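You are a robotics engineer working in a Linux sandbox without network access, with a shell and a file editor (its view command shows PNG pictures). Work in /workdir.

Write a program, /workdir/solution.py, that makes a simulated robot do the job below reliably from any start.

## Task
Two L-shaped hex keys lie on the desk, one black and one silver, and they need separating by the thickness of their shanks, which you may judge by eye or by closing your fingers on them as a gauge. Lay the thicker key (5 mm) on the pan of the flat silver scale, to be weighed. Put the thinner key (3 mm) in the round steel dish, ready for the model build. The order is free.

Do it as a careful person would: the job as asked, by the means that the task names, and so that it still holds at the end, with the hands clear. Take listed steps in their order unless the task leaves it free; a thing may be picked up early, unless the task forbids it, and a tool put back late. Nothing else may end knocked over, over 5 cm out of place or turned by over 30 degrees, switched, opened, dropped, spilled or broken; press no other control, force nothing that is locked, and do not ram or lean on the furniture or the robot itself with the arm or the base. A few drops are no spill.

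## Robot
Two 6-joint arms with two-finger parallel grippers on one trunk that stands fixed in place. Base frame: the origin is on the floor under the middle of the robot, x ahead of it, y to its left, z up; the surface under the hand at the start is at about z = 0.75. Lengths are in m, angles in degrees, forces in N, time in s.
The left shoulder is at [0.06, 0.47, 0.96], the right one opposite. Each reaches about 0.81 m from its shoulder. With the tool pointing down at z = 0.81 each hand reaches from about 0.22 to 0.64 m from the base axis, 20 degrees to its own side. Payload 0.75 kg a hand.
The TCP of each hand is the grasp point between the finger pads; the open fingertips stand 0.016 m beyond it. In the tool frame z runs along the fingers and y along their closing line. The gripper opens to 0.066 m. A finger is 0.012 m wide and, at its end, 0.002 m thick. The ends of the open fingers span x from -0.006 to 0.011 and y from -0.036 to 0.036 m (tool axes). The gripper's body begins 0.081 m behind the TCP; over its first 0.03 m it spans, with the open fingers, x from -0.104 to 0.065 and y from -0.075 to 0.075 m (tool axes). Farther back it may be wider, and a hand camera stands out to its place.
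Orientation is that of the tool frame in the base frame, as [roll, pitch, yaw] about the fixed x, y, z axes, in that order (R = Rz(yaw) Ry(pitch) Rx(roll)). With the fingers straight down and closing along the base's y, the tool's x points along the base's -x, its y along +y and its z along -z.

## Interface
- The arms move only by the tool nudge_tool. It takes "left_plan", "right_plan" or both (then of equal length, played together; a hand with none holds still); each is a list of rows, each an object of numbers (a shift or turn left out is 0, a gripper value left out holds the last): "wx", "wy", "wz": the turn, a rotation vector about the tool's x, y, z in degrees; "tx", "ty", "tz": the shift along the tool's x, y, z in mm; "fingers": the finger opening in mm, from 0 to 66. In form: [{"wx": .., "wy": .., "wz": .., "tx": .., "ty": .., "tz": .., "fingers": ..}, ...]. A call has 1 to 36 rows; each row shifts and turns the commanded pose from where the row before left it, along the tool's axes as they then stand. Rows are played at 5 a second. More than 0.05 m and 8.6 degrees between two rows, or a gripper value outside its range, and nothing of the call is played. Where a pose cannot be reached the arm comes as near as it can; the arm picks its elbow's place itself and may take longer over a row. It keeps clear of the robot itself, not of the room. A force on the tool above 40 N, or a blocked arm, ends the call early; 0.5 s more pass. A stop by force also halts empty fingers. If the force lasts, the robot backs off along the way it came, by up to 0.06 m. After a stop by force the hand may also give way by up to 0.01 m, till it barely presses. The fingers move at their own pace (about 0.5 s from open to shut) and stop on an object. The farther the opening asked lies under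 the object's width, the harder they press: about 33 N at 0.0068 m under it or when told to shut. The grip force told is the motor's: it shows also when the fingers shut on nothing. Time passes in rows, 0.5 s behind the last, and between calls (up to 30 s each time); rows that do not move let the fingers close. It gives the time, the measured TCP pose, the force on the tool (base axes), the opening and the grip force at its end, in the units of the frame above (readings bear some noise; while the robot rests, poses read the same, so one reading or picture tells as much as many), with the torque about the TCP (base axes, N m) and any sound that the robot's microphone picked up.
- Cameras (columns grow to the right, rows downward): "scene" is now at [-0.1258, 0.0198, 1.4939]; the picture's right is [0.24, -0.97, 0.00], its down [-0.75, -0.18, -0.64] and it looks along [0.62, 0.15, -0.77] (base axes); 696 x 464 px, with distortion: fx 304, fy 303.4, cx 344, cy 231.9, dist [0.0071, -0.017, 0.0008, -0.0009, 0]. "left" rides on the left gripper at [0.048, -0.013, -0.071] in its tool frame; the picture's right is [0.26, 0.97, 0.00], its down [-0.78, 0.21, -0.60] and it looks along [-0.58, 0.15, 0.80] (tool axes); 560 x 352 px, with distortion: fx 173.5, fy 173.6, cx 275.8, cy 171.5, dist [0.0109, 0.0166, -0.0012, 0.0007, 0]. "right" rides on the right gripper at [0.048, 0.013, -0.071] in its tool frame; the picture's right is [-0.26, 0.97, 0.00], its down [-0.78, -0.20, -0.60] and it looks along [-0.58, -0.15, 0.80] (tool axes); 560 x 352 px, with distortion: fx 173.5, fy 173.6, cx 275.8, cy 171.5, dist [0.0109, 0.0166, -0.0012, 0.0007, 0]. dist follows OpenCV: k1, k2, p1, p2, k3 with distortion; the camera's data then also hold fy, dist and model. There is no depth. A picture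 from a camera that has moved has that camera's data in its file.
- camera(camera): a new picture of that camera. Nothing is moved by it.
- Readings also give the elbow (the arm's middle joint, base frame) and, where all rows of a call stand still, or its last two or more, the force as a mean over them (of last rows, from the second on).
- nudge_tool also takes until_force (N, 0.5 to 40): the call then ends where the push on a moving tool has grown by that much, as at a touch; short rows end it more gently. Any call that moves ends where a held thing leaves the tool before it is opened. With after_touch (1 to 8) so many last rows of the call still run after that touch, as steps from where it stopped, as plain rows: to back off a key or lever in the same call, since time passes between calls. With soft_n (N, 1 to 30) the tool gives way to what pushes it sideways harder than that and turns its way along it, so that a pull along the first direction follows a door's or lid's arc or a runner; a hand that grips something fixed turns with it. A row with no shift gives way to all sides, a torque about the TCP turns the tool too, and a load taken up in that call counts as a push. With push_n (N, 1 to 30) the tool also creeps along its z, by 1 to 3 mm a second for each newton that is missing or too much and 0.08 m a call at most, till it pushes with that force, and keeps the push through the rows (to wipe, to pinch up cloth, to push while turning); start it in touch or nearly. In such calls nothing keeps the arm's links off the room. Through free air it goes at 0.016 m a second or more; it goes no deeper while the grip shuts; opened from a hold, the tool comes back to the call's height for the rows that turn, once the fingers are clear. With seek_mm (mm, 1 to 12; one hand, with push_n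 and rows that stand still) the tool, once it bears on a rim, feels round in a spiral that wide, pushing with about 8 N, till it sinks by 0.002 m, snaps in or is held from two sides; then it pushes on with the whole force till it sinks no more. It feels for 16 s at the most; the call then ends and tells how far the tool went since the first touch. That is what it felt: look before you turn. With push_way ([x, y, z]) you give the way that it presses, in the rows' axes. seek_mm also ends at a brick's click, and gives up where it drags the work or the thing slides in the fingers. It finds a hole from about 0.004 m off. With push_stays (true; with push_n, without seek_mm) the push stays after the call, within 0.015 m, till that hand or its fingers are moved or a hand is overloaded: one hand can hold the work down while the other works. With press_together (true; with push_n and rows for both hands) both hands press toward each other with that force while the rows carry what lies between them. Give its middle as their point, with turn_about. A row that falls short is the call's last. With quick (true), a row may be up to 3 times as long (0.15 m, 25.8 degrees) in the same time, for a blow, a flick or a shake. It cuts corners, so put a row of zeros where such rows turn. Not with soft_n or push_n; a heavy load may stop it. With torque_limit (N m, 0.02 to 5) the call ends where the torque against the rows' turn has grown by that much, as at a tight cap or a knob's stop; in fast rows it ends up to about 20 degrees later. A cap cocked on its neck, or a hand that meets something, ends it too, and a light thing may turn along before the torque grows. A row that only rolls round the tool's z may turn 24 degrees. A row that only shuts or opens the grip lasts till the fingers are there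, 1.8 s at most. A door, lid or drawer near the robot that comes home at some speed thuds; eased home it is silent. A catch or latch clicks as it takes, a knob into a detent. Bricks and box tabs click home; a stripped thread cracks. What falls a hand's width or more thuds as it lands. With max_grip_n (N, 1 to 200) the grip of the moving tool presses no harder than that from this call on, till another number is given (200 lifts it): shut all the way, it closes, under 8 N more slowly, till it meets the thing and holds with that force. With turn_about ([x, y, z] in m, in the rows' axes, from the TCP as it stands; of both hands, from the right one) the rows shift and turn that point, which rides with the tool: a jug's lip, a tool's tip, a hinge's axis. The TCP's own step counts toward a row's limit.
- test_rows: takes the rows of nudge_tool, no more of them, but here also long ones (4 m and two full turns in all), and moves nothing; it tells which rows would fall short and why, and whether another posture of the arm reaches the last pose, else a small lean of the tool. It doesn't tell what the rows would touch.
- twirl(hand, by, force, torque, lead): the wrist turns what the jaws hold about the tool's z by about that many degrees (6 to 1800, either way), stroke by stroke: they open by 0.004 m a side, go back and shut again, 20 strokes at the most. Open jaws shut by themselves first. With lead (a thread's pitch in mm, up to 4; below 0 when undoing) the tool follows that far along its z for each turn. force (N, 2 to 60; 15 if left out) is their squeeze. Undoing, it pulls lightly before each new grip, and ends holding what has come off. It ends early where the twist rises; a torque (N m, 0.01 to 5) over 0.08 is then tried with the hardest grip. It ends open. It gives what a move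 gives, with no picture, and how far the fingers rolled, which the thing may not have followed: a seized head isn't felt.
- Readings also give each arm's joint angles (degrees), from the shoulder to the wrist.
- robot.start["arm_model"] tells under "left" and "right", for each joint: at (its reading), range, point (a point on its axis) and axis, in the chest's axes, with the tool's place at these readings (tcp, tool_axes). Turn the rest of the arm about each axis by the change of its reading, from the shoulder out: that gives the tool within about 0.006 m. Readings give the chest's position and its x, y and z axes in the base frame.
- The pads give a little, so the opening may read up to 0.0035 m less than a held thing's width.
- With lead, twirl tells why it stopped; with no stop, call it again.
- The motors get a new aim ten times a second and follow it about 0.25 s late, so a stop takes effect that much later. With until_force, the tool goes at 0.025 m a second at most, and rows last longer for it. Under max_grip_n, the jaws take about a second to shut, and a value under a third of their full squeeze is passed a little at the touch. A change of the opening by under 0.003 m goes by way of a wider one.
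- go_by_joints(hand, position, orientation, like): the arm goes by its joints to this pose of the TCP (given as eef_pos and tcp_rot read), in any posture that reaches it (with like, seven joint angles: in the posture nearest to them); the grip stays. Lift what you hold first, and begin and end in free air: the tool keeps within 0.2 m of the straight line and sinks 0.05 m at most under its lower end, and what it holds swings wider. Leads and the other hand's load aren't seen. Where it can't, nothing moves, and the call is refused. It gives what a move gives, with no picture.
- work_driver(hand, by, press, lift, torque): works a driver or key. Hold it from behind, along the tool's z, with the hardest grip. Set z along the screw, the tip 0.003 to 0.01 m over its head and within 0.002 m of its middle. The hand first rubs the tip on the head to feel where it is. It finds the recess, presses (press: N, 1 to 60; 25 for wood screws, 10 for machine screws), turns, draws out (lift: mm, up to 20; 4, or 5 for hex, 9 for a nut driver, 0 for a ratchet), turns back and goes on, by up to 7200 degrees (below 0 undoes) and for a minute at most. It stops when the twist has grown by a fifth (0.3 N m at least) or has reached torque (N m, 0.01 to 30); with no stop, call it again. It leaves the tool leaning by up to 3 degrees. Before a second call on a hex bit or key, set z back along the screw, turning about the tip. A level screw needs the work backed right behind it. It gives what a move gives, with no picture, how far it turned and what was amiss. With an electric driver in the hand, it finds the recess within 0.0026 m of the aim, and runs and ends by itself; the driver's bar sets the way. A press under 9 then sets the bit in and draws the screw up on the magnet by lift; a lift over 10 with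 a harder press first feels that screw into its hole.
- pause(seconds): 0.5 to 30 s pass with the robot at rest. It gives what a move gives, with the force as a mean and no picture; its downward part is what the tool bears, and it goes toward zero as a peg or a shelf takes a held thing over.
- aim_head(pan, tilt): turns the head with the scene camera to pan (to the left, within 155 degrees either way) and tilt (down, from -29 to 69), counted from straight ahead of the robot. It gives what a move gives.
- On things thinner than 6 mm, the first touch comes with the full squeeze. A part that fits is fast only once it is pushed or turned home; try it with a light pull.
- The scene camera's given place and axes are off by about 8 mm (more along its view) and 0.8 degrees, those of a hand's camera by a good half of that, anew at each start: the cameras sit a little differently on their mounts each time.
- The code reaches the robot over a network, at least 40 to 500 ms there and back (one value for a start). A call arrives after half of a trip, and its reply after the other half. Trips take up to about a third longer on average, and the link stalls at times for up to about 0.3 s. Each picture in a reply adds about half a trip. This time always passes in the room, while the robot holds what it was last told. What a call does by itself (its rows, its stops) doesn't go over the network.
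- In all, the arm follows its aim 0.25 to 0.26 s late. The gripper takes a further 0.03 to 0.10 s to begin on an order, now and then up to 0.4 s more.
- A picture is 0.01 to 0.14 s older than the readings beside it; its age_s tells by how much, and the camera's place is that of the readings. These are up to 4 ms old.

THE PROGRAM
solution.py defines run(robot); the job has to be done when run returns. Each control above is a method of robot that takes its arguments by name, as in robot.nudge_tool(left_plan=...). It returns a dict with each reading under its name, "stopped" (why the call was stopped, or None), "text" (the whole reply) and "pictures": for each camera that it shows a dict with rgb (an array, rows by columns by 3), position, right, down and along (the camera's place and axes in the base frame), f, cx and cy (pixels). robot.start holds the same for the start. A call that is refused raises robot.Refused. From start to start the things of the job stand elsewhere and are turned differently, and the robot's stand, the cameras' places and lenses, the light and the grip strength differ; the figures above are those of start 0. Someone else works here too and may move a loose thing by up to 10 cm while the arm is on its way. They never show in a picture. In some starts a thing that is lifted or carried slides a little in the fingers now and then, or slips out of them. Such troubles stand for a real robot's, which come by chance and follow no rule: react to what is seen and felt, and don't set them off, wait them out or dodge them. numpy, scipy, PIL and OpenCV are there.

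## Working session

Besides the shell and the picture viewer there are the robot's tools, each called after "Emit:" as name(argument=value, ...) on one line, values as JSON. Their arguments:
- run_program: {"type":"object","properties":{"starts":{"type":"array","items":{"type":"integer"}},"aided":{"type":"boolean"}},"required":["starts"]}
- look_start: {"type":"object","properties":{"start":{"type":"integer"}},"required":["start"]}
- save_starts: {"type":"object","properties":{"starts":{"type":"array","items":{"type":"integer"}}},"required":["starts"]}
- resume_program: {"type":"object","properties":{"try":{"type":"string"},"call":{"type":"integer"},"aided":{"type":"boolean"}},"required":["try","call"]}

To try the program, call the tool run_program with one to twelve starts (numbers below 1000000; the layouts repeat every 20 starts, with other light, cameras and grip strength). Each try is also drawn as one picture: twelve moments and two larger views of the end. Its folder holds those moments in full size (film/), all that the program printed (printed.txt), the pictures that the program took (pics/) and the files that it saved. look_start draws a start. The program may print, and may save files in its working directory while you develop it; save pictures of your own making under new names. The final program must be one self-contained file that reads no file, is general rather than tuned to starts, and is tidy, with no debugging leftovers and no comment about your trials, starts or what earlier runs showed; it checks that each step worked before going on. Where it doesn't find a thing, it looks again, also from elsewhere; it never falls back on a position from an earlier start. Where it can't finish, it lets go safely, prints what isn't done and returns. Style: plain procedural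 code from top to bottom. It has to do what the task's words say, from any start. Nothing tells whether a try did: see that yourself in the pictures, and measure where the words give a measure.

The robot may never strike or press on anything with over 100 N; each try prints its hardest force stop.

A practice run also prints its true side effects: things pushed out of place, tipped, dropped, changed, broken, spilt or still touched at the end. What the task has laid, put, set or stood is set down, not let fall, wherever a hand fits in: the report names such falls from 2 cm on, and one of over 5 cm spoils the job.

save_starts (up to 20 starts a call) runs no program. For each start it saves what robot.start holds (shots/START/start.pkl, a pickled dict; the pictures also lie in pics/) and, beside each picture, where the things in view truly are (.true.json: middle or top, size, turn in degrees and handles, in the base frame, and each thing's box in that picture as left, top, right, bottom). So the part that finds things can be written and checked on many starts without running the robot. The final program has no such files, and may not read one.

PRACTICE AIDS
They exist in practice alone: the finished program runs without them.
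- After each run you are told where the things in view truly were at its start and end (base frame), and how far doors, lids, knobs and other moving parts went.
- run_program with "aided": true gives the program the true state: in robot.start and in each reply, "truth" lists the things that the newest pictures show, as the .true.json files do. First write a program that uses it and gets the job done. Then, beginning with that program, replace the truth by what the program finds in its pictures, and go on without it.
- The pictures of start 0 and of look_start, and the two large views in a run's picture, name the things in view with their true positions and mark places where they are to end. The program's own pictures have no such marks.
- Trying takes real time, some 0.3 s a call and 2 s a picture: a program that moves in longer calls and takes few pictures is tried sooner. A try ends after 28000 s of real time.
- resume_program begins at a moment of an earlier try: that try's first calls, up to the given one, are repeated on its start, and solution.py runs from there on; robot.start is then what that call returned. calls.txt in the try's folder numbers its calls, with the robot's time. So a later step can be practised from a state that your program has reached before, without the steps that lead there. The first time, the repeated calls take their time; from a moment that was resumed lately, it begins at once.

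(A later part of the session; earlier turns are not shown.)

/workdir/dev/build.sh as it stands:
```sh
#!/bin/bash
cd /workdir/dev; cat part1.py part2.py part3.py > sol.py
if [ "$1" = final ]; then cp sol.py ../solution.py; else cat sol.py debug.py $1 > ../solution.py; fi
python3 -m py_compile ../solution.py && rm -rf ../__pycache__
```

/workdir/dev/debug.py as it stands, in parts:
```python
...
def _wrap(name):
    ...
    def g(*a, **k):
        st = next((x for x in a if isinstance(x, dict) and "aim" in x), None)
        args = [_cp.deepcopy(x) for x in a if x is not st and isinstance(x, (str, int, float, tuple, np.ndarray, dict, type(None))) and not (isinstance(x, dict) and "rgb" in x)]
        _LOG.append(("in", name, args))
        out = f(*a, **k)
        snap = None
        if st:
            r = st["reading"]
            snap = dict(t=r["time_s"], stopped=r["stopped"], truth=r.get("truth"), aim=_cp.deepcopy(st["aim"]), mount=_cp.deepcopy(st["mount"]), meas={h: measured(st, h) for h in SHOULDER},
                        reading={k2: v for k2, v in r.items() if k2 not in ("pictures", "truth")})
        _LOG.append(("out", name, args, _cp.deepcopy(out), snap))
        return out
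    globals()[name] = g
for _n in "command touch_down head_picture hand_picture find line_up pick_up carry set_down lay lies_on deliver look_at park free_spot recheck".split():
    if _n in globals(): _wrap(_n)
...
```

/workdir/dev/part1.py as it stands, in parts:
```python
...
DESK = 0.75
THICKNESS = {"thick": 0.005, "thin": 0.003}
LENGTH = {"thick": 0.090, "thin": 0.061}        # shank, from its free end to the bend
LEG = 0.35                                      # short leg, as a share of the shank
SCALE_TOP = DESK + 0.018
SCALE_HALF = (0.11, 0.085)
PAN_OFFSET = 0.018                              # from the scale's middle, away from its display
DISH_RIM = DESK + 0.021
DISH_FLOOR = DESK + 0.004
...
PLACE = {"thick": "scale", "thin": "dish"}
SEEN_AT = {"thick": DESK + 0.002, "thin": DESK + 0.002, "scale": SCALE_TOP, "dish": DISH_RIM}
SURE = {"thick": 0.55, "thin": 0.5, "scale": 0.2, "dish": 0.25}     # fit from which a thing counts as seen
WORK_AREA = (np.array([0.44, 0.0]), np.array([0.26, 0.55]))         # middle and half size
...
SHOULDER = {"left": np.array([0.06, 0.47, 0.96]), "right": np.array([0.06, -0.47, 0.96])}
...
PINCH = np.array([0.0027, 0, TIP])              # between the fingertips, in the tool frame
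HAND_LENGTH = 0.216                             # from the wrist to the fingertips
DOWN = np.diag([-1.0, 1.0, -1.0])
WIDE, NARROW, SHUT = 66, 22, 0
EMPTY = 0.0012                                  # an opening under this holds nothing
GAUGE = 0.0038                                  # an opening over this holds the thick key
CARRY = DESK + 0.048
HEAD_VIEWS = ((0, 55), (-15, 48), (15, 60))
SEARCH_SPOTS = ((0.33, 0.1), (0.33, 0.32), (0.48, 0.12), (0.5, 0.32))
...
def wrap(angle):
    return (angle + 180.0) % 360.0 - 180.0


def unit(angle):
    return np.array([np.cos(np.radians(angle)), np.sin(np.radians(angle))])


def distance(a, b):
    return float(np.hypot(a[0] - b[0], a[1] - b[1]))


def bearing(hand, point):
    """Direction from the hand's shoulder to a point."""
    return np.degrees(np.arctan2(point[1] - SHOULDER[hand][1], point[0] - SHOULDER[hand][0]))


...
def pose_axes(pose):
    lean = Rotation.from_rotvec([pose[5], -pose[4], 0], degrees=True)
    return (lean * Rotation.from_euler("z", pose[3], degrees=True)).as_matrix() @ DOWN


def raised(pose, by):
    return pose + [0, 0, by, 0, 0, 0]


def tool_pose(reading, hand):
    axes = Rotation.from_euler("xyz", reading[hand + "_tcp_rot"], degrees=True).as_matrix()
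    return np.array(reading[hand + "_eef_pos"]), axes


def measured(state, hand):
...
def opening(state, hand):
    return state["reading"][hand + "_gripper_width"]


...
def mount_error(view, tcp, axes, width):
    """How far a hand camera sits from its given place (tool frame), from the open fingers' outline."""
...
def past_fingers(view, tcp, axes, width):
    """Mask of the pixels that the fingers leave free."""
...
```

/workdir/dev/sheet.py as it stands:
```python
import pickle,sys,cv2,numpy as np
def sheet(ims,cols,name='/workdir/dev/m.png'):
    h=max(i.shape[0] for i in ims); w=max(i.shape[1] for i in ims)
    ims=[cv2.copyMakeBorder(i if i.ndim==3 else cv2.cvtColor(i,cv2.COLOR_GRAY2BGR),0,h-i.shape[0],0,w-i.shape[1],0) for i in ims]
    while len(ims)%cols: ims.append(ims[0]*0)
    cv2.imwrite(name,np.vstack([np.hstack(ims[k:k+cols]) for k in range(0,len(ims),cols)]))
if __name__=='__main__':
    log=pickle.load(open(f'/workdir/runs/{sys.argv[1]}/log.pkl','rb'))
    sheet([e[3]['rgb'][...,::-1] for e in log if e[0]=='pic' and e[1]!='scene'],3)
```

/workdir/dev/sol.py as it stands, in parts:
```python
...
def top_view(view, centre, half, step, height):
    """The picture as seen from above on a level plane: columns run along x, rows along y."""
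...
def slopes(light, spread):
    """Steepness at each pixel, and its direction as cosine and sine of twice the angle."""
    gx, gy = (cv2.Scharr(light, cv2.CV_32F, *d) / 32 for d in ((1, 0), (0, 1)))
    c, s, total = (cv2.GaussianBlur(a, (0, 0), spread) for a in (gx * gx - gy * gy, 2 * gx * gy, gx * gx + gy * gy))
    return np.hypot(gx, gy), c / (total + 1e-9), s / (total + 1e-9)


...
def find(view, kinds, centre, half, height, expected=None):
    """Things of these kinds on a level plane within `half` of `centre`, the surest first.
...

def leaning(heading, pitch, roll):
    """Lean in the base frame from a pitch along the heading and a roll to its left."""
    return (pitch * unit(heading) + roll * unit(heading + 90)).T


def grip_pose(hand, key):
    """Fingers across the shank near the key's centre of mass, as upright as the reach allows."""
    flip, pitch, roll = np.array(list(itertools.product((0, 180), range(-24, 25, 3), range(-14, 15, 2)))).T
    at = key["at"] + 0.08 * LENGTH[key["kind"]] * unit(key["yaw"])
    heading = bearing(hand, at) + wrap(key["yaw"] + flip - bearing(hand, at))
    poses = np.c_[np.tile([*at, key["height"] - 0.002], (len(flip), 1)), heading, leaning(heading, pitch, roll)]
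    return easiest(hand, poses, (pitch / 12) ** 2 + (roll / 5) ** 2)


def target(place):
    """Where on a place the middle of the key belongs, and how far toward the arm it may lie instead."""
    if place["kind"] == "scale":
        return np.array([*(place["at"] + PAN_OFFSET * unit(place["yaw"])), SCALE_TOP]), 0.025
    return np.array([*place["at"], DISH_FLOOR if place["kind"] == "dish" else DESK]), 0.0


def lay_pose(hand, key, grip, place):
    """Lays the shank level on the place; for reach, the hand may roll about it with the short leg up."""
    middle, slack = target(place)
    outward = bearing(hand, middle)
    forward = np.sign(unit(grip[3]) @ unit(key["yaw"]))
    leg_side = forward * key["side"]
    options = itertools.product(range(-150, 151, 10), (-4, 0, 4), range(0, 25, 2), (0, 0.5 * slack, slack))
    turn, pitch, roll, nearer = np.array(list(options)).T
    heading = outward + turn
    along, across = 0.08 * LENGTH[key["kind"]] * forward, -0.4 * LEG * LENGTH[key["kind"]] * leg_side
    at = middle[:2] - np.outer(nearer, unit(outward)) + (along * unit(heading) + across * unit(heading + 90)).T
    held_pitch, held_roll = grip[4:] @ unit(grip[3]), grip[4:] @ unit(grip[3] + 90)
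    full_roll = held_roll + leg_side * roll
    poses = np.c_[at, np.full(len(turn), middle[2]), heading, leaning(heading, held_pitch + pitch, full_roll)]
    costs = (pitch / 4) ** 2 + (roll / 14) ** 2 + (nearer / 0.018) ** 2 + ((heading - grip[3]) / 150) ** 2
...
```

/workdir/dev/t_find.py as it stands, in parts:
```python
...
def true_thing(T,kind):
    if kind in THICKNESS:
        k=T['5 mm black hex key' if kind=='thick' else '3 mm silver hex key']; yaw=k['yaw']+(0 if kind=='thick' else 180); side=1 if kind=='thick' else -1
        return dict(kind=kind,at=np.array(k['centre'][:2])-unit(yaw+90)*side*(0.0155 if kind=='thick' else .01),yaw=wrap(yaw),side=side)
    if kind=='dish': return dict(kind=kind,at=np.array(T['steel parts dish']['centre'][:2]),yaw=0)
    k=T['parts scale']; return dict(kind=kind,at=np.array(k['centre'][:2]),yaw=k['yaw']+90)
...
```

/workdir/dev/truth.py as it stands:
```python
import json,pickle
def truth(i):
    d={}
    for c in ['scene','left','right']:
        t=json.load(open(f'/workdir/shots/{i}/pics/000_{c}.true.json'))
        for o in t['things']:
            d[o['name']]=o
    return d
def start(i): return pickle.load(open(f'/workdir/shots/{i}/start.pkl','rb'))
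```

```bash
cd /workdir/dev; cat data.py | head -60; cat t_find.py; python3 - <<'E'
from sol import *
from truth import truth
for i in range(20):
    t=truth(i); out=[]
    for n in ('5 mm black hex key','3 mm silver hex key','steel parts dish','parts scale'):
        out.append(f"({t[n]['centre'][0]:.2f},{t[n]['centre'][1]:.2f},{t[n]['yaw']:.0f})" if n in t else '-')
    print(i,*out)
E
```

```text
import pickle,glob,re,numpy as np,cv2
from sheet import sheet
def logs(pat='00[34]_*'):
    for d in sorted(glob.glob(f'/workdir/runs/{pat}'),key=lambda s:int(s.split('start')[-1])):
        try: yield int(d.split('start')[-1]),pickle.load(open(d+'/log.pkl','rb'))
        except FileNotFoundError: pass
def pics(pat='00[34]_*'):
    """yields start, cam, tag, picture, truth dict, last reading"""
    from truth import truth
    for s,log in logs(pat):
        T=truth(s%20); last=None
        for e in log:
            if e[0]=='move': last=e[4]
            else:
                for o in e[4]: T[o['name']]=o
                yield s,e[1],e[2],e[3],dict(T),last
def project(pic,P):
    d=np.asarray(P,float)-pic['position']
    z=d@pic['along']; zz=np.maximum(z,1e-3); x=d@pic['right']/zz; y=d@pic['down']/zz
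    k1,k2,p1,p2,k3=pic['dist']; r2=np.minimum(x*x+y*y,9); g=1+r2*(k1+r2*(k2+r2*k3))
    return np.stack([pic['cx']+pic['f']*(x*g+2*p1*x*y+p2*(r2+2*x*x)),pic['cy']+pic['fy']*(y*g+p1*(r2+2*y*y)+2*p2*x*y)],-1)
def top(pic,c,half,res,z):
    n=int(half/res); a=np.arange(-n,n+1)*res
    X,Y=np.meshgrid(c[0]+a,c[1]+a,indexing='ij')
    uv=project(pic,np.stack([X,Y,X*0+z],-1)).astype(np.float32)
    return cv2.remap(pic['rgb'],uv[...,0],uv[...,1],cv2.INTER_CUBIC)
import sys,time
exec(open('part1.py').read()+open('part2.py').read())
from data import pics,sheet,pickle
from truth import *
def true_thing(T,kind):
    if kind in THICKNESS:
        k=T['5 mm black hex key' if kind=='thick' else '3 mm silver hex key']; yaw=k['yaw']+(0 if kind=='thick' else 180); side=1 if kind=='thick' else -1
        return dict(kind=kind,at=np.array(k['centre'][:2])-unit(yaw+90)*side*(0.0155 if kind=='thick' else .01),yaw=wrap(yaw),side=side)
    if kind=='dish': return dict(kind=kind,at=np.array(T['steel parts dish']['centre'][:2]),yaw=0)
    k=T['parts scale']; return dict(kind=kind,at=np.array(k['centre'][:2]),yaw=k['yaw']+90)
def views(pat='00[34]_*'):
    M={}
    for s,c,tag,p,T,l in pics(pat):
        p=dict(p,far=c=='scene')
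        if c=='scene': p['free']=np.ones(p['rgb'].shape[:2],np.uint8)
        else:
            t,R=tool_pose(l,c); w=l[c+'_gripper_width']
            if (s,c) not in M: M[s,c]=mount_error(p,t,R,w)[0]
            p['position']=p['position']+R@M[s,c]; p['free']=past_fingers(p,t,R,w)
        yield s,c,tag,p,T,l
H=dict(thick=.7525,thin=.7515,dish=DISH_RIM,scale=SCALE_TOP)
def report(F,T,kind):
    t=true_thing(T,kind); ok=[f for f in F if distance(f['at'],t['at'])<0.035 and f['kind']==kind]
    others=[true_thing(T,k)['at'] for k in (THICKNESS if kind in THICKNESS else [kind])]
    bad=[f['score'] for f in F if f['kind']==kind and all(distance(f['at'],o)>0.035 for o in others)]
    if not ok: return f'{kind} MISS /{max(bad+[0]):.2f}'
    f=ok[0]; e=(f['at']-t['at'])*1000
    return f"{kind} {f['score']:.2f}/{max(bad+[0]):.2f} ({e[0]:.0f},{e[1]:.0f},{0 if kind=='dish' else wrap(f['yaw']-t['yaw']):.0f},{f['size']:.2f})"
if __name__=='__main__':
    if sys.argv[1]=='scene':
        for s,c,tag,p,T,l in views():
            if c!='scene': continue
            t0=time.time(); C,Hf=np.array([.44,0]),np.array([.26,.55])
            F=find(p,('thick','thin'),C,Hf,.752); t1=time.time()
            out=[report(F,T,k) for k in THICKNESS]+[report(find(p,(k,),C,Hf,H[k]),T,k) for k in ('dish','scale')]
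            print(s,' | '.join(out),f'{t1-t0:.1f} {time.time()-t1:.1f}')
    else:
        last=None
        for s,c,tag,p,T,l in views():
            if c=='scene': continue
            kind={'5':'thick','3':'thin','p':'scale','s':'dish'}[tag[0]]
            if (kind in THICKNESS)!=(sys.argv[1]=='keys'): continue
            t=true_thing(T,kind); ex=dict(t,at=t['at']+[.012,-.01],yaw=t['yaw']+3)
            F=find(p,('thick','thin') if kind in THICKNESS else (kind,),ex['at'],0.13,H[kind],ex)
            if last!=(s,kind): print('\n',s,kind,end=': '); last=s,kind
            print(report(F,T,kind).split(' ',1)[1],end=' | ')
0 (0.36,0.02,-27) (0.49,-0.11,-175) (0.58,-0.24,-78) (0.59,0.12,-90)
1 (0.25,0.16,-133) (0.39,-0.08,28) (0.49,-0.14,-75) (0.49,0.17,-90)
2 (0.34,0.24,123) (0.38,-0.10,108) (0.53,-0.08,172) (0.54,0.12,-90)
3 (0.37,-0.02,147) (0.38,-0.19,-161) (0.54,-0.14,-121) (0.54,0.12,-90)
4 (0.30,0.24,-178) (0.32,0.00,-129) (0.46,0.01,170) (0.49,0.17,-90)
5 (0.41,0.04,50) (0.46,-0.27,165) (0.47,-0.13,-140) (0.59,0.07,-90)
6 (0.33,-0.03,-99) (0.38,-0.18,71) (0.50,-0.17,-109) (0.49,0.07,-90)
7 (0.37,-0.01,150) (0.39,-0.17,-141) (0.54,-0.26,-137) (0.59,0.07,-90)
8 (0.30,0.05,56) (0.43,-0.26,-34) (0.43,-0.10,-109) (0.54,0.07,-90)
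9 (0.32,0.27,-46) (0.42,0.00,13) (0.48,-0.08,-68) (0.49,0.17,-90)
10 (0.33,-0.02,-90) (0.26,-0.28,-51) (0.26,-0.43,-179) (0.47,-0.23,-135)
11 (0.30,0.14,-44) (0.41,-0.19,141) (0.55,-0.18,49) (0.54,0.12,-90)
12 (0.35,0.06,-172) (0.42,-0.22,-114) (0.52,-0.14,117) (0.54,0.12,-90)
13 (0.35,0.20,6) (0.42,-0.14,-115) (0.60,-0.16,171) (0.54,0.17,-90)
14 (0.28,0.17,-57) (0.34,-0.06,54) (0.50,-0.07,-77) (0.49,0.12,-90)
15 (0.27,0.20,156) (0.45,-0.08,-60) (0.55,-0.13,-111) (0.49,0.12,-90)
16 (0.35,0.17,-108) (0.49,-0.14,34) (0.54,-0.24,58) (0.59,0.12,-90)
17 (0.33,0.08,-86) (0.42,-0.20,-108) (0.51,-0.13,-74) (0.54,0.12,-90)
18 (0.34,0.21,-136) (0.46,-0.05,-8) (0.54,-0.21,-78) (0.54,0.07,-90)
19 (0.27,0.04,-65) (0.43,-0.17,83) (0.53,-0.15,-53) (0.49,0.12,-90)
```

```bash
cd /workdir/dev; cp part3.py part3_v1.py; python3 - <<'E'
s=open('part1.py').read()
s=s.replace('''HAND_LENGTH = 0.216                             # from the wrist to the fingertips
''','''HAND_LENGTH = 0.216                             # from the wrist to the fingertips
ARM_LENGTH = 0.606                              # from the shoulder to the wrist, in two equal links
''')
s=s.replace('''CARRY = DESK + 0.048
''','''CARRY = DESK + 0.038                            # clears the scale and the dish
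EASY = 7                                        # cost up to which one hand both picks and lays
''')
s=s.replace('''def tool_pose(reading, hand):''','''def leaning(heading, pitch, roll):
    """Lean in the base frame from a pitch along the heading and a roll to its left."""
    return (pitch * unit(heading) + roll * unit(heading + 90)).T


def pitch_and_roll(pose, heading):
    return pose[4:] @ unit(heading), pose[4:] @ unit(heading + 90)


def wrist_place(hand, poses):
    """Where the wrist is, counted from the shoulder."""
    lean = np.radians(poses[..., 4:])
    tilt = np.linalg.norm(lean, axis=-1, keepdims=True)
    fingers = np.concatenate([lean * np.sinc(tilt / np.pi), -np.cos(tilt)], axis=-1)
    return poses[..., :3] - HAND_LENGTH * fingers - SHOULDER[hand]


def joint_angles(hand, pose):
    """Swing of the arm, lift of the upper arm, half the elbow's bend, and the wrist's three angles."""
    x, y, z = wrist_place(hand, pose)
    stretch = min(np.linalg.norm([x, y, z]) / ARM_LENGTH, 1)
    swing, slope, bend = np.degrees([np.arctan2(y, x), np.arctan2(z, np.hypot(x, y)), np.arccos(stretch)])
    pitch, roll = pitch_and_roll(pose, swing)
    return np.array([swing, slope + bend, bend, pose[3] - swing, pitch - slope + bend, roll])


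def joint_pose(hand, angles):
    swing, lift, bend, turn, pitch, roll = angles
    level, up = ARM_LENGTH * np.cos(np.radians(bend)) * unit(lift - bend)
    pose = np.r_[0, 0, 0, swing + turn, leaning(swing, pitch + lift - 2 * bend, roll)]
    pose[:3] = np.r_[level * unit(swing), up] - wrist_place(hand, pose)
    return pose


def tool_pose(reading, hand):''')
open('part1.py','w').write(s)
E
cat > part3.py <<'E'
def head_picture(robot, state, pan, tilt):
    state["reading"] = robot.aim_head(pan=pan, tilt=tilt)
    view = robot.camera(camera="scene")["pictures"]["scene"]
    return dict(view, far=True, free=np.ones(view["rgb"].shape[:2], np.uint8))


def hand_picture(robot, state, hand):
    """A picture whose camera place is set right against the hand's own fingers."""
    view = robot.camera(camera=hand)["pictures"][hand]
    tcp, axes = tool_pose(state["reading"], hand)
    width = opening(state, hand)
    if width > 0.05:
        state["mount"][hand] = max(state["mount"][hand], mount_error(view, tcp, axes, width), key=lambda m: m[1])
    view = dict(view, far=False, position=view["position"] + axes @ state["mount"][hand][0])
    return dict(view, free=past_fingers(view, tcp, axes, width))


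def spot(view, thing, half=0.14):
    """The thing as this picture shows it, at or near where it was, or None."""
    kinds = tuple(THICKNESS) if thing["kind"] in THICKNESS else (thing["kind"],)
    for found in find(view, kinds, thing["at"], half, thing["height"], thing):
        if found["kind"] == thing["kind"] and found["score"] > SURE[thing["kind"]]:
            return found
    return None


# ---------------------------------------------------------------- moving

def rows_to(start, goal, step):
    change = goal - start
    angle = abs(change[3]) + np.hypot(*change[4:])
    count = int(max(np.linalg.norm(change[:3]) / step, angle / 7.5)) + 1
    frames = [(p[:3] - pose_axes(p) @ PINCH, pose_axes(p)) for p in np.linspace(start, goal, count + 1)]
    rows = []
    for (tcp, axes), (next_tcp, next_axes) in zip(frames, frames[1:]):
        shift = axes.T @ (next_tcp - tcp) * 1000
        twist = Rotation.from_matrix(axes.T @ next_axes).as_rotvec(degrees=True)
        rows.append(dict(zip(("tx", "ty", "tz", "wx", "wy", "wz"), map(float, (*shift, *twist)))))
    return rows


def command(robot, state, hand, stations, fingers=None, step=0.03, rest=1):
    """Moves the commanded pose through the stations. False if the move was cut short."""
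    path = [state["aim"][hand], *stations]
    rows = [row for start, goal in zip(path, stations) for row in rows_to(start, goal, step)]
    rows += [{} for _ in range(rest)]
    if fingers is not None:
        rows[0]["fingers"] = fingers
    for first in range(0, len(rows), 36):
        state["reading"] = robot.nudge_tool(**{hand + "_plan": rows[first:first + 36]})
        if state["reading"]["stopped"]:
            break
    off = measured(state, hand) - path[-1]
    arrived = not state["reading"]["stopped"] and np.linalg.norm(off[:3]) < 0.06 and np.linalg.norm(off[3:]) < 9
    state["aim"][hand] = path[-1] if arrived else measured(state, hand)
    return arrived


# The soft joints trail their command. The shoulder does so by degrees, and differently up and down:
# these two lags are measured as the arm moves, and the command leads by them.

def shoulder_lag(state, hand):
    return joint_angles(hand, state["aim"][hand])[1] - joint_angles(hand, measured(state, hand))[1]


def with_lag(state, hand, lag):
    """The present command, changed at the shoulder alone so that it leads by this much."""
    angles = joint_angles(hand, state["aim"][hand])
    angles[1] += lag - shoulder_lag(state, hand)
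    return joint_pose(hand, angles)


def go(robot, state, hand, pose, fingers=None, within=0.012, step=0.03):
    """Brings the fingertips to a pose. False if the move was cut short."""
    wanted, lead, lags = joint_angles(hand, pose), np.zeros(6), state["lags"][hand]
    for _ in range(5):
        travel = (wanted - joint_angles(hand, measured(state, hand)))[1]
        way = "up" if travel > 0 else "down"
        lead[1] = lags[way] if abs(travel) > 0.3 else shoulder_lag(state, hand) + travel
        stations = [with_lag(state, hand, lead[1]), joint_pose(hand, wanted + lead)]
        if not command(robot, state, hand, stations, fingers, step):
            return False
        lead += wanted - joint_angles(hand, measured(state, hand))
        if 0.3 < abs(travel) < 15:
            lags[way] = np.clip(lead[1], *((0, 4) if way == "up" else (-2, 1.5)))
        if np.linalg.norm((measured(state, hand) - pose)[:3]) < within:
            break
    return True


def touch_down(robot, state, hand, surface):
    """Sinks in small steps till the hand stops following. Gives how far over the surface that was."""
    lag = state["lags"][hand]["down"]
    heights = [measured(state, hand)[2]]
    aim = with_lag(state, hand, min(lag, shoulder_lag(state, hand)))
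    while heights[-1] > surface - 0.025 and len(heights) < 25:
        aim = raised(aim, -0.003)
        if not command(robot, state, hand, [aim], rest=0):
            break
        heights.append(measured(state, hand)[2])
        under_way = heights[0] - heights[-1] > 0.004 or shoulder_lag(state, hand) < lag - 1.2
        if under_way and len(heights) > 2 and heights[-3] - heights[-1] < 0.0015:
            break
    return heights[-1] - surface


def rise(robot, state, hand, height):
    pose = measured(state, hand)
    if pose[2] < height - 0.015:
        inward = -0.15 * (height - pose[2]) * unit(bearing(hand, pose))
        go(robot, state, hand, pose + [*inward, height - pose[2], 0, 0, 0], within=0.02)


def park(robot, state, hand):
    """Takes the empty hand up and aside, out of the head camera's view of the work."""
    pose = np.array([0.3, 0.9 * SHOULDER[hand][1], 0.98, 0, 0, 0])
    if np.linalg.norm(measured(state, hand)[:3] - pose[:3]) > 0.04:
        rise(robot, state, hand, DESK + 0.13)
        go(robot, state, hand, pose, WIDE, within=0.03, step=0.04)


# ---------------------------------------------------------------- choosing poses

def strain(hand, poses):
    """Grows as the arm has to stretch out or wind up its wrist; over 20 the pose is of no use."""
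    span = np.linalg.norm(wrist_place(hand, poses), axis=1)
    winding = abs(poses[:, 3] - bearing(hand, poses.T))
    return (np.maximum(span - 0.56, 0) / 0.018) ** 2 + (winding / 200) ** 2 + 30 * ((span > 0.592) | (winding > 150))


def easiest(hand, poses, costs):
    """The best of these poses and its cost, or no pose if the arm cannot work in any."""
    costs = costs + np.maximum(strain(hand, poses), strain(hand, raised(poses, 0.03)))
    best = np.argmin(costs)
    return (poses[best] if costs[best] < 20 else None), costs[best]


def grip_point(key):
    """On the shank, level with the key's centre of mass."""
    return key["at"] + 0.08 * LENGTH[key["kind"]] * unit(key["yaw"])


def grip_pose(hand, key, present=None):
    """Fingers across the shank, as upright as the reach allows and not far from the present heading."""
    flip, pitch, roll = np.array(list(itertools.product((0, 180), range(-24, 25, 3), range(-14, 15, 2)))).T
    at = grip_point(key)
    heading = bearing(hand, at) + wrap(key["yaw"] + flip - bearing(hand, at))
    poses = np.c_[np.tile([*at, key["height"] - 0.002], (len(flip), 1)), heading, leaning(heading, pitch, roll)]
    turning = 0 if present is None else ((heading - present) / 400) ** 2
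    return easiest(hand, poses, (pitch / 12) ** 2 + (roll / 5) ** 2 + turning)


def target(place):
    """Where on a place the middle of the key belongs, and how far toward the arm it may lie instead."""
    if place["kind"] == "scale":
        return np.array([*(place["at"] + PAN_OFFSET * unit(place["yaw"])), SCALE_TOP]), 0.02
    return np.array([*place["at"], DISH_FLOOR if place["kind"] == "dish" else DESK]), 0.0


def lay_pose(hand, key, grip, place):
    """Lays the shank level on the place; for reach, the hand may roll about it with the short leg up."""
    middle, slack = target(place)
    outward = bearing(hand, middle)
    forward = np.sign(unit(grip[3]) @ unit(key["yaw"]))
    leg_side = forward * key["side"]
    options = itertools.product(range(-150, 151, 10), (-4, 0, 4), range(0, 37, 2), (0, 0.5 * slack, slack))
    turn, pitch, roll, nearer = np.array(list(options)).T
    heading = outward + turn
    along, across = 0.08 * LENGTH[key["kind"]] * forward, -0.4 * LEG * LENGTH[key["kind"]] * leg_side
    at = middle[:2] - np.outer(nearer, unit(outward)) + (along * unit(heading) + across * unit(heading + 90)).T
    held_pitch, held_roll = pitch_and_roll(grip, grip[3])
    full_roll = held_roll + leg_side * roll
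    poses = np.c_[at, np.full(len(turn), middle[2]), heading, leaning(heading, held_pitch + pitch, full_roll)]
    costs = (pitch / 4) ** 2 + (roll / 16) ** 2 + (nearer / 0.014) ** 2 + ((heading - grip[3]) / 150) ** 2
    return easiest(hand, poses, costs + 30 * (abs(full_roll) > 30))


def look_pose(hand, thing, away):
    """The hand points just short of the thing from this far away, which keeps the fingers from hiding it."""
    outward = bearing(hand, thing["at"])
    lean = np.arange(0, 41, 2.0)
    back = np.outer(away * (np.sin(np.radians(lean)) + 0.1), unit(outward))
    poses = np.c_[thing["at"] - back, thing["height"] + away * np.cos(np.radians(lean)),
                  np.full(len(lean), outward), np.outer(lean, unit(outward))]
    return poses[np.argmin(strain(hand, poses) + (lean / 20) ** 2)]


def other(hand):
    return "left" if hand == "right" else "right"


def nearest_hand(thing):
    return min(SHOULDER, key=lambda hand: distance(SHOULDER[hand], thing["at"]))


def picking_hand(key, place):
    """The hand that reaches the place, unless the key lies too far from it."""
    hand = nearest_hand(place)
    return hand if grip_pose(hand, key)[1] < max(EASY, grip_pose(other(hand), key)[1]) else other(hand)


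# ---------------------------------------------------------------- looking

def look_over(robot, state, pan, tilt):
    for hand in SHOULDER:
        park(robot, state, hand)
    return head_picture(robot, state, pan, tilt)


def look_from(robot, state, hand, thing, away):
    park(robot, state, other(hand))
    rise(robot, state, hand, DESK + 0.09)
    go(robot, state, hand, look_pose(hand, thing, away), WIDE, within=0.03, step=0.04)
    return hand_picture(robot, state, hand)


def sightings(robot, state, kind, overview):
    """Yields what may be the thing: first from the head in several directions, then from the hands."""
    def likely(view, centre, half):
        things = find(view, tuple(THICKNESS) if kind in THICKNESS else (kind,), centre, half, SEEN_AT[kind])
        return [t for t in things if t["kind"] == kind and t["score"] > 0.7 * SURE[kind]]

    doubtful = []
    for direction in HEAD_VIEWS:
        things = likely(overview if direction == HEAD_VIEWS[0] else look_over(robot, state, *direction), *WORK_AREA)
        yield from (t for t in things[:2] if t["score"] > 1.1 * SURE[kind])
        doubtful += things
    yield from sorted(doubtful, key=lambda t: -t["score"])[:5]
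    for hand, (x, y) in itertools.product(SHOULDER, SEARCH_SPOTS):
        area = {"at": np.array([x, y * np.sign(SHOULDER[hand][1])]), "height": DESK}
        yield from likely(look_from(robot, state, hand, area, 0.22), area["at"], 0.2)[:1]


def locate(robot, state, kind, overview, hand_for):
    """Finds a thing and confirms it from close by. Gives it with the hand that saw it and its picture."""
    checked = []
    for guess in sightings(robot, state, kind, overview):
        if any(distance(guess["at"], earlier["at"]) < 0.03 for earlier in checked):
            continue
        checked.append(guess)
        hand = hand_for(guess)
        for away in (0.23, 0.17, 0.28) if kind == "scale" else (0.12, 0.2):
            view = look_from(robot, state, hand, guess, away)
            thing = spot(view, guess)
            if thing:
                return thing, hand, view
    print(f"The {NAME[kind]} is not to be seen.")
    return None, None, None


def free_spot(overview, giver):
    """A bare patch of the desk where one hand can leave a key for the other, or None."""
    step = 0.003
    light, seen, corner = top_view(overview, *WORK_AREA, step, DESK)
    steep = slopes(cv2.GaussianBlur(light, (0, 0), 1.0), 1.0)[0]
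    bare = (steep < 0.025) & (light > np.percentile(light, 75) - 0.45) & (seen > 0)
    room = cv2.distanceTransform(np.pad(bare.astype(np.uint8), 1), cv2.DIST_L2, 5)[1:-1, 1:-1] * step
    rows, columns = np.nonzero(room > 0.05)
    if len(rows) == 0:
        return None
    spots = corner + step * np.c_[columns, rows]
    giving, taking = (np.hypot(*(spots - SHOULDER[hand][:2]).T) for hand in (giver, other(giver)))
    cost = np.maximum(giving - 0.04, taking) - 2 * np.minimum(room[rows, columns], 0.075)
    return {"kind": "desk", "at": spots[np.argmin(cost)]}


def on_scale(scale, points, margin=0.0, pan=False):
    """Whether these points all lie over the scale, or over its pan."""
    middle, half = (target(scale)[0][:2], PAN_HALF) if pan else (scale["at"], SCALE_HALF)
    local = (np.atleast_2d(points) - middle) @ np.c_[unit(scale["yaw"]), unit(scale["yaw"] + 90)]
    return bool(np.all(abs(local) < np.add(half, margin)))


def key_points(key):
    """The free end, the bend and the end of the short leg."""
    axes = np.array([unit(key["yaw"]), key["side"] * unit(key["yaw"] + 90)])
    return key["at"] + LENGTH[key["kind"]] * np.array([[-0.5, 0], [0.5, 0], [0.5, LEG]]) @ axes


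def lies_on(view, kind, place):
    """Whether the picture shows the key lying where it belongs."""
    middle = target(place)[0]
    for key in find(view, (kind,), middle[:2], 0.07 if kind == "thick" else 0.035, middle[2] + 0.002)[:1]:
        if kind == "thick":
            return key["score"] > 0.8 * SURE[kind] and on_scale(place, key_points(key), 0.004, pan=True)
    return kind == "thin"


# ---------------------------------------------------------------- handling

def holds(state, hand):
    return opening(state, hand) > EMPTY


def line_up(robot, state, hand, key):
    """Brings the open fingers just over the shank, by eye. Gives the key and the grip pose, or None, None."""
    height = 0.05
    for _ in range(7):
        grip = grip_pose(hand, key, measured(state, hand)[3])[0]
        if grip is None:
            break
        low = height < 0.03
        go(robot, state, hand, raised(grip, height), NARROW if low else WIDE, within=0.003 if low else 0.008)
        found = spot(hand_picture(robot, state, hand), key)
        if found is None or distance(found["at"], key["at"]) > 0.03:
            break
        key, here = found, measured(state, hand)
        miss = grip_point(key) - here[:2]
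        askew = abs(wrap(2 * (key["yaw"] - here[3]))) / 2
        if low and abs(miss @ unit(here[3] + 90)) < 0.004 and abs(miss @ unit(here[3])) < 0.007 and askew < 6:
            return key, np.r_[here[:2], grip[2], here[3:]]
        height = 0.05 if np.hypot(*miss) > 0.02 or askew > 20 else 0.018
    print(f"The {NAME[key['kind']]} is not where it was seen.")
    return None, None


def let_go(robot, state, hand):
    """Takes the weight off the fingertips, opens them a little and backs away along them."""
    command(robot, state, hand, [with_lag(state, hand, np.mean(list(state["lags"][hand].values())))], rest=0)
    command(robot, state, hand, [], 13, rest=4)
    pose = measured(state, hand)
    go(robot, state, hand, np.r_[pose[:3] - 0.04 * pose_axes(pose)[:, 2], pose[3:]], within=0.015, step=0.012)


def pick_up(robot, state, hand, key, grip):
    """Shuts the fingers on the shank and gauges it. Gives the height to carry it at, or None."""
    gap = touch_down(robot, state, hand, grip[2])
    if gap < 0.016:
        command(robot, state, hand, [], 9, rest=3)
        if not command(robot, state, hand, [], SHUT, rest=5):
            command(robot, state, hand, [], SHUT, rest=5)
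        width = opening(state, hand)
        if EMPTY < width < 0.008 and (width > GAUGE) == (key["kind"] == "thick"):
            print(f"The fingers gauge {1000 * width:.1f} mm: this is the {NAME[key['kind']]}.")
            return CARRY + np.clip(gap, -0.008, 0.008)
    print(f"No good grip on the {NAME[key['kind']]}.")
    let_go(robot, state, hand)
    return None


def carry(robot, state, hand, pose, height):
    """Lifts the key and takes it low over the desk to above a pose, its shank level. False if it is lost."""
    start, goal = (np.r_[p[:2], height, p[3], pitch_and_roll(p, p[3])] for p in (measured(state, hand), pose))
    count = int(max(distance(start, goal) / 0.06, abs(goal[3] - start[3]) / 35)) + 1
    for station in np.linspace(start, goal, count + 1):
        station[4:] = leaning(*station[3:])
        wrist = wrist_place(hand, station)
        station[:3] -= wrist * max(1 - 0.592 / np.linalg.norm(wrist), 0)
        if not go(robot, state, hand, station, within=0.008, step=0.015) and holds(state, hand):
            go(robot, state, hand, station, within=0.008, step=0.015)
        if not holds(state, hand):
            print("The key slipped from the fingers.")
            return False
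    return True


def set_down(robot, state, hand, pose):
    """Lowers the key till it rests and lets go. False if it meets something at the wrong height."""
    go(robot, state, hand, raised(pose, 0.018), within=0.004)
    if holds(state, hand) and abs(touch_down(robot, state, hand, pose[2])) > 0.014 and holds(state, hand):
        return False
    let_go(robot, state, hand)
    return True


def lay(robot, state, hand, key, grip, height, place):
    """Carries the key to the place and sets it down, over the dish after a last look. False if it did not."""
    for _ in range(3):
        pose = lay_pose(hand, key, grip, place)[0]
        if pose is None or not carry(robot, state, hand, pose, height):
            return False
        found = spot(hand_picture(robot, state, hand), place) if place["kind"] == "dish" else place
        if found is None:
            return False
        shift, place = found["at"] - place["at"], found
        if np.hypot(*shift) < 0.015:
            return set_down(robot, state, hand, pose + [*shift, 0, 0, 0, 0])
    return False


def deliver(robot, state, kind):
    """True if the key lies on its place. If not, one go at taking it there, or to the arm that can."""
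    overview = look_over(robot, state, *HEAD_VIEWS[0])
    place, layer, view = locate(robot, state, PLACE[kind], overview, nearest_hand)
    if place is None:
        return False
    state[place["kind"]] = place
    if kind in state["handled"] and lies_on(view, kind, place):
        return True
    key, hand, view = locate(robot, state, kind, overview, lambda guess: picking_hand(guess, place))
    if key is None:
        return False
    if "scale" in state and on_scale(state["scale"], grip_point(key)):
        key["height"] = SCALE_TOP + 0.002
    if hand != picking_hand(key, place) and grip_pose(hand, key)[1] > EASY + 2:
        return False
    goal = place if hand == layer else free_spot(overview, hand)
    key, grip = line_up(robot, state, hand, key)
    if goal is None or key is None or lay_pose(hand, key, grip, goal)[0] is None:
        return False
    height = pick_up(robot, state, hand, key, grip)
    if height is not None:
        state["handled"].add(kind)
        laid = lay(robot, state, hand, key, grip, height, goal)
        if not laid and holds(state, hand) and carry(robot, state, hand, grip, height):
            touch_down(robot, state, hand, grip[2])
            let_go(robot, state, hand)
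    return False


def run(robot):
    state = {"reading": robot.start, "handled": set()}
    state["aim"] = {hand: measured(state, hand) for hand in SHOULDER}
    state["lags"] = {hand: {"up": 1.6, "down": -0.4} for hand in SHOULDER}
    state["mount"] = {hand: (np.zeros(3), 0.3) for hand in SHOULDER}
    waiting = list(THICKNESS)
    for _ in range(ROUNDS):
        waiting = [kind for kind in waiting if not deliver(robot, state, kind)]
    for hand in SHOULDER:
        park(robot, state, hand)
    for kind in THICKNESS:
        print(f"{'Not done' if kind in waiting else 'Done'}: the {NAME[kind]} to the {NAME[PLACE[kind]]}.")
E
python3 - <<'E'
s=open('/workdir/dev/part1.py').read()
s=s.replace('''PAN_OFFSET = 0.018 ''','''PAN_HALF = (0.073, 0.07)
PAN_OFFSET = 0.018 ''')
s=s.replace('''SEEN_AT =''','''NAME = {"thick": "thick key", "thin": "thin key", "scale": "scale", "dish": "dish"}
SEEN_AT =''')
s=s.replace('''HEAD_VIEWS =''','''ROUNDS = 8
HEAD_VIEWS =''')
open('/workdir/dev/part1.py','w').write(s)
s=open('/workdir/dev/debug.py').read()
s=s.replace("(str, int, float, tuple, np.ndarray, dict, type(None))","(str, int, float, tuple, list, np.ndarray, dict, type(None))")
s=s.replace('"command touch_down head_picture hand_picture find line_up pick_up carry set_down lay lies_on deliver look_at park free_spot recheck"','"command go touch_down head_picture hand_picture find line_up pick_up carry set_down let_go lay lies_on deliver look_from park free_spot"')
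s=s.replace('''mount=_cp.deepcopy(st["mount"]),''','''mount=_cp.deepcopy(st["mount"]), lags=_cp.deepcopy(st["lags"]),''')
open('/workdir/dev/debug.py','w').write(s)
E
cat > show.py <<'E'
import pickle,sys,glob,numpy as np,cv2
from sheet import sheet
np.set_printoptions(precision=1,suppress=True,linewidth=200)
def th(t): return f"{t['kind']} {t['score']:.2f} ({t['at'][0]*1000:.0f},{t['at'][1]*1000:.0f}) {t['yaw']:.0f} s{t['size']:.2f}"
def show(run,verbose,t0=0,t1=1e9):
    log=pickle.load(open(f'/workdir/runs/{run}/log.pkl','rb')); ims=[]; stack=[]; zs=[]; cz=[]; goal=None; t=0
    K=np.array([1000,1000,1000,1,1,1])
    def P(*a):
        if t0<=t<=t1: print(*a)
    for e in log:
        if e[0]=='in':
            stack.append(e[1])
            if e[1]=='touch_down': zs=[]
            if e[1]=='carry': cz=[]
            if e[1]=='go': goal=e[2][1]
            continue
        stack.pop(); _,name,args,out,s=e
        if s: t=s['t']
        ctx=[x for x in stack if x!='go'][-1] if [x for x in stack if x!='go'] else ''
        if name=='command':
            h=args[0]; F=s['reading'][h+'_wrist_force']; m=s['meas'][h]
            if 'touch_down' in stack: zs.append(f"{m[2]*1000:.1f}/{(m[2]-s['aim'][h][2])*1000:.0f}")
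            if 'carry' in stack: cz.append(f"{m[2]*1000-750:.0f}")
            if (verbose>1 and 'touch_down' not in stack) or s['stopped'] or not out: P(f"   {ctx} {s['t']} {h} {m*K} miss {(m-goal)[:3]*1000 if 'go' in stack else ''} w {s['reading'][h+'_gripper_width']*1000:.1f} F{np.linalg.norm(F):.0f} lags {np.array(list(s['lags'][h].values()))} {(s['stopped'] or '')[:70]}")
        elif name=='touch_down': P(f'  touch {out*1000:.1f}:',' '.join(zs[-4:] if verbose<2 else zs),'F',s['reading'][args[0]+'_wrist_force'],'pose',s['meas'][args[0]]*K)
        elif name=='carry': P('  carry z',' '.join(cz),out,f"w={s['reading'][args[0]+'_gripper_width']*1000:.1f}")
        elif name in('head_picture','hand_picture'): ims.append(out['rgb'][...,::-1]); last=s; who=args[0] if name=='hand_picture' else None
        elif name=='find':
            if verbose: P(f"  pic{len(ims)-1} {ctx}",'head' if not who else f"{who} {last['meas'][who][:4]*K[:4]}",'|',' ; '.join(th(t) for t in out[:2]))
        elif name=='free_spot': P('free spot',out)
        elif name=='deliver': P('deliver',args[0],bool(out),f"t={s['t']}")
        elif name=='pick_up': P(' pick_up',args[0],out is not None,f"t={s['t']} w={s['reading'][args[0]+'_gripper_width']*1000:.1f}")
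    return ims
if __name__=='__main__':
    ims=show(sys.argv[1],int(sys.argv[2]) if len(sys.argv)>2 else 1,*map(float,sys.argv[4:6]))
    if len(sys.argv)>3 and sys.argv[3]!='-': sheet([ims[int(i)] for i in sys.argv[3].split(',')],3)
    else: sheet([cv2.resize(i,(420,264),interpolation=cv2.INTER_AREA) for i in ims],4)
E
./build.sh; python3 - <<'E'
import sys; sys.path.insert(0,'/workdir/dev')
from sol import *
from truth import truth
from t_find import true_thing
np.set_printoptions(precision=3,suppress=True,linewidth=200)
p=np.array([.5,.1,.8,-70,12,-9.]); print(joint_pose('left',joint_angles('left',p))-p, joint_angles('left',p))
for i in range(20):
    T=truth(i); out=[]
    for kind in THICKNESS:
        key=true_thing(T,kind); key['height']=.752; place=true_thing(T,PLACE[kind])
        h=picking_hand(key,place); g,c=grip_pose(h,key); l,c2=lay_pose(h,key,g,place)
        out.append(f"{h[0]}{nearest_hand(place)[0]} grip {c:.1f} {np.round(pitch_and_roll(g,g[3]))} lay {c2:.1f} {np.round(pitch_and_roll(l,l[3]))} turn {l[3]-g[3]:.0f}")
    print(i,' | '.join(out))
E
```

```text
[ 0. -0.  0.  0.  0. -0.] [-40.404  36.     30.647 -29.596  40.265   0.925]
0 ll grip 0.0 [0. 0.] lay 2.3 [ 0. 20.] turn -86 | rr grip 0.1 [ 3. -0.] lay 0.1 [ 3. -2.] turn 28
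1 ll grip 0.1 [0. 0.] lay 0.2 [0. 0.] turn 39 | rr grip 0.0 [0. 0.] lay 0.0 [0. 0.] turn -1
2 ll grip 0.0 [0. 0.] lay 0.8 [  0. -10.] turn 82 | rr grip 0.1 [0. 0.] lay 1.4 [ 0. 12.] turn -118
3 ll grip 0.1 [ 3. -0.] lay 0.6 [ 3. -8.] turn 48 | rr grip 0.0 [0. 0.] lay 0.4 [-0. -6.] turn 66
4 ll grip 0.0 [0. 0.] lay 0.0 [0. 0.] turn -16 | ll grip 0.1 [0. 0.] lay 0.7 [-0. 12.] turn 10
5 ll grip 0.3 [-0.  2.] lay 4.9 [  0. -24.] turn 174 | rr grip 0.0 [0. 0.] lay 0.1 [0. 0.] turn 15
6 ll grip 0.0 [0. 0.] lay 0.4 [-0.  8.] turn -23 | rr grip 0.0 [0. 0.] lay 0.0 [0. 0.] turn -17
7 ll grip 0.0 [0. 0.] lay 3.4 [  0. -24.] turn 74 | rr grip 0.0 [0. 0.] lay 0.0 [0. 0.] turn -5
8 ll grip 0.1 [0. 0.] lay 2.5 [  0. -18.] turn 155 | rr grip 0.1 [0. 0.] lay 0.1 [0. 0.] turn 30
9 ll grip 0.0 [0. 0.] lay 0.0 [0. 0.] turn 2 | rr grip 0.5 [6. 2.] lay 0.0 [6. 2.] turn 10
10 rr grip 0.0 [0. 0.] lay 0.1 [0. 0.] turn -21 | rr grip 0.2 [0. 0.] lay 0.2 [0. 0.] turn -38
11 ll grip 0.0 [0. 0.] lay 0.8 [-0. 10.] turn -71 | rr grip 0.1 [0. 0.] lay 0.5 [ 0. -4.] turn 90
12 ll grip 0.1 [0. 0.] lay 0.6 [  0. -10.] turn 17 | rr grip 0.0 [0. 0.] lay 0.1 [-0. -2.] turn 20
13 ll grip 0.1 [0. 0.] lay 0.6 [0. 6.] turn -87 | rr grip 0.0 [0. 0.] lay 1.2 [  0. -14.] turn 45
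14 ll grip 0.0 [0. 0.] lay 0.1 [-0.  2.] turn -31 | rr grip 0.0 [0. 0.] lay 0.5 [0. 8.] turn -61
15 ll grip 0.0 [0. 0.] lay 0.0 [0. 0.] turn 6 | rr grip 0.1 [0. 0.] lay 0.4 [-0. -8.] turn -5
16 ll grip 0.1 [0. 0.] lay 1.9 [ 0. 20.] turn -15 | rr grip 0.0 [0. 0.] lay 0.0 [0. 0.] turn 1
17 ll grip 0.0 [0. 0.] lay 0.6 [-0. 10.] turn -29 | rr grip 0.0 [0. 0.] lay 0.0 [0. 0.] turn -5
18 ll grip 0.2 [0. 0.] lay 1.4 [  0. -16.] turn -3 | rr grip 0.2 [3. 0.] lay 0.0 [ 3. -0.] turn 16
19 ll grip 0.0 [0. 0.] lay 0.1 [-0.  2.] turn -23 | rr grip 0.1 [0. 0.] lay 0.1 [0. 0.] turn -29
```

Emit:
run_program(starts=[5,7,2], aided=true)

```text
start 5: the program ran to its end; ended at 142 s after 101 calls; force stops 0; side effects: none; picture: runs/006_start5/film.png
truly, at the start (base frame, m): 5 mm black hex key middle [0.411, 0.042, 0.752], turned 50.0 degrees; parts scale pan top [0.608, 0.07, 0.768], turned -90.0 degrees; 3 mm silver hex key middle [0.462, -0.268, 0.751], turned 165.0 degrees; steel parts dish middle [0.475, -0.126, 0.76], turned -140.0 degrees; parts scale tare button middle [0.504, 0.015, 0.769], slid to -0.0 (shut 0.0, open 0.002); parts scale middle [0.59, 0.07, 0.759], turned -90.0 degrees; small screwdriver middle [0.685, 0.314, 0.758], turned 7.0 degrees
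truly, at the end (base frame, m): 5 mm black hex key middle [0.619, 0.05, 0.77], turned -148.0 degrees; parts scale pan top [0.608, 0.07, 0.768], turned -90.0 degrees; 3 mm silver hex key middle [0.475, -0.126, 0.757], turned -172.0 degrees; steel parts dish middle [0.475, -0.126, 0.76], turned -140.0 degrees; instruction sheet middle [0.435, 0.7, 0.75], its own corners [[0.323, 0.763, 0.75], [0.338, 0.615, 0.75], [0.547, 0.637, 0.75], [0.532, 0.784, 0.75]], 100% lying open; hub carrier middle [0.618, -0.464, 0.766], turned -70.0 degrees; hub carrier middle [0.617, -0.512, 0.766], turned -120.0 degrees; model shock absorber middle [0.616, -0.565, 0.757], turned -90.0 degrees; model shock absorber middle [0.616, -0.6, 0.757], turned -90.0 degrees; small screwdriver middle [0.685, 0.314, 0.758], turned 7.0 degrees; steel washer middle [0.493, -0.106, 0.755], turned -100.0 degrees
truly, parts that move: parts scale tare button slides from 0 (shut) to 2 (open) mm: -0 at the start, -0 to -0 on the way, -0 at the end; shock absorber rod slides from 0 (shut) to 11 (open) mm: -0 at the start, -0 to -0 on the way, -0 at the end; right suspension arm turns from 0 (shut) to 22 (open) degrees: -0 at the start, -0 to -0 on the way, -0 at the end; crown gear turns from 0 (shut) to 360 (open) degrees: -0 at the start, -0 to -0 on the way, -0 at the end
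The thick key is not where it was seen.
The fingers gauge 2.1 mm: this is the thin key.
The fingers gauge 4.8 mm: this is the thick key.
Done: the thick key to the scale.
Done: the thin key to the dish.

start 7: the program ran to its end; ended at 163 s after 112 calls; force stops 0; side effects: none; picture: runs/006_start7/film.png
truly, at the start (base frame, m): 5 mm black hex key middle [0.369, -0.01, 0.752], turned 150.0 degrees; parts scale pan top [0.608, 0.07, 0.768], turned -90.0 degrees; 3 mm silver hex key middle [0.391, -0.172, 0.751], turned -141.0 degrees; steel parts dish middle [0.54, -0.259, 0.76], turned -137.0 degrees; parts scale tare button middle [0.504, 0.015, 0.769], slid to -0.0 (shut 0.0, open 0.002); parts scale middle [0.59, 0.07, 0.759], turned -90.0 degrees; hub carrier middle [0.618, -0.464, 0.766], turned -70.0 degrees
truly, at the end (base frame, m): 5 mm black hex key middle [0.617, 0.1, 0.77], turned -131.0 degrees; parts scale pan top [0.608, 0.07, 0.768], turned -90.0 degrees; 3 mm silver hex key middle [0.545, -0.26, 0.756], turned -150.0 degrees; steel parts dish middle [0.54, -0.259, 0.76], turned -137.0 degrees; hub carrier middle [0.618, -0.464, 0.766], turned -70.0 degrees; instruction sheet middle [0.435, 0.7, 0.75], its own corners [[0.323, 0.763, 0.75], [0.338, 0.615, 0.75], [0.547, 0.637, 0.75], [0.532, 0.784, 0.75]], 100% lying open; hub carrier middle [0.617, -0.512, 0.766], turned -120.0 degrees; model shock absorber middle [0.616, -0.565, 0.757], turned -90.0 degrees; small screwdriver middle [0.685, 0.314, 0.758], turned 7.0 degrees; model shock absorber middle [0.616, -0.6, 0.757], turned -90.0 degrees; shock absorber rod middle [0.642, -0.565, 0.757], slid to -0.0 (shut 0.0, open 0.011)
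truly, parts that move: parts scale tare button slides from 0 (shut) to 2 (open) mm: -0 at the start, -0 to -0 on the way, -0 at the end; shock absorber rod slides from 0 (shut) to 11 (open) mm: -0 at the start, -0 to -0 on the way, -0 at the end; tester knob turns from 0 (shut) to 135 (open) degrees: 45 at the start, 45 to 45 on the way, 45 at the end; tester switch slides from 0 (shut) to 10 (open) mm: 0 at the start, 0 to 0 on the way, 0 at the end; right suspension arm turns from 0 (shut) to 22 (open) degrees: -0 at the start, -0 to -0 on the way, -0 at the end; crown gear turns from 0 (shut) to 360 (open) degrees: -0 at the start, -0 to -0 on the way, -0 at the end
The thick key is not where it was seen.
The fingers gauge 2.0 mm: this is the thin key.
The fingers gauge 4.7 mm: this is the thick key.
The thick key is not where it was seen.
Done: the thick key to the scale.
Done: the thin key to the dish.

start 2: the program ran to its end; ended at 149 s after 107 calls; force stops 0; side effects: none; picture: runs/006_start2/film.png
truly, at the start (base frame, m): 5 mm black hex key middle [0.336, 0.236, 0.752], turned 123.0 degrees; parts scale pan top [0.558, 0.12, 0.768], turned -90.0 degrees; 3 mm silver hex key middle [0.384, -0.097, 0.751], turned 108.0 degrees; steel parts dish middle [0.526, -0.078, 0.76], turned 172.0 degrees; parts scale tare button middle [0.454, 0.065, 0.769], slid to -0.0 (shut 0.0, open 0.002); parts scale middle [0.54, 0.12, 0.759], turned -90.0 degrees; small screwdriver middle [0.636, 0.364, 0.758], turned 7.0 degrees
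truly, at the end (base frame, m): 5 mm black hex key middle [0.571, 0.118, 0.77], turned -153.0 degrees; parts scale pan top [0.558, 0.12, 0.768], turned -90.0 degrees; 3 mm silver hex key middle [0.533, -0.08, 0.756], turned -24.0 degrees; steel parts dish middle [0.525, -0.079, 0.76], turned 173.0 degrees; hub carrier middle [0.568, -0.414, 0.766], turned -70.0 degrees; hub carrier middle [0.567, -0.462, 0.766], turned -120.0 degrees; model shock absorber middle [0.567, -0.515, 0.757], turned -90.0 degrees; model shock absorber middle [0.566, -0.55, 0.757], turned -90.0 degrees; small screwdriver middle [0.636, 0.364, 0.758], turned 7.0 degrees; drive shaft middle [0.628, -0.34, 0.753], turned -94.0 degrees; instruction sheet middle [0.385, 0.75, 0.75], its own corners [[0.273, 0.813, 0.75], [0.288, 0.665, 0.75], [0.497, 0.687, 0.75], [0.482, 0.834, 0.75]], 100% lying open; drive shaft middle [0.65, -0.34, 0.753], turned -84.0 degrees; tester knob middle [0.67, -0.495, 0.782], turned to 45.0 degrees (shut 0.0, open 135.0); art brush middle [0.65, 0.508, 0.755], turned -1.0 degrees
truly, parts that move: parts scale tare button slides from 0 (shut) to 2 (open) mm: -0 at the start, -0 to -0 on the way, -0 at the end; tester knob turns from 0 (shut) to 135 (open) degrees: 45 at the start, 45 to 45 on the way, 45 at the end; right suspension arm turns from 0 (shut) to 22 (open) degrees: -0 at the start, -0 to -0 on the way, -0 at the end
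The thick key is not where it was seen.
The fingers gauge 2.0 mm: this is the thin key.
The fingers gauge 4.8 mm: this is the thick key.
Done: the thick key to the scale.
Done: the thin key to the dish.
```

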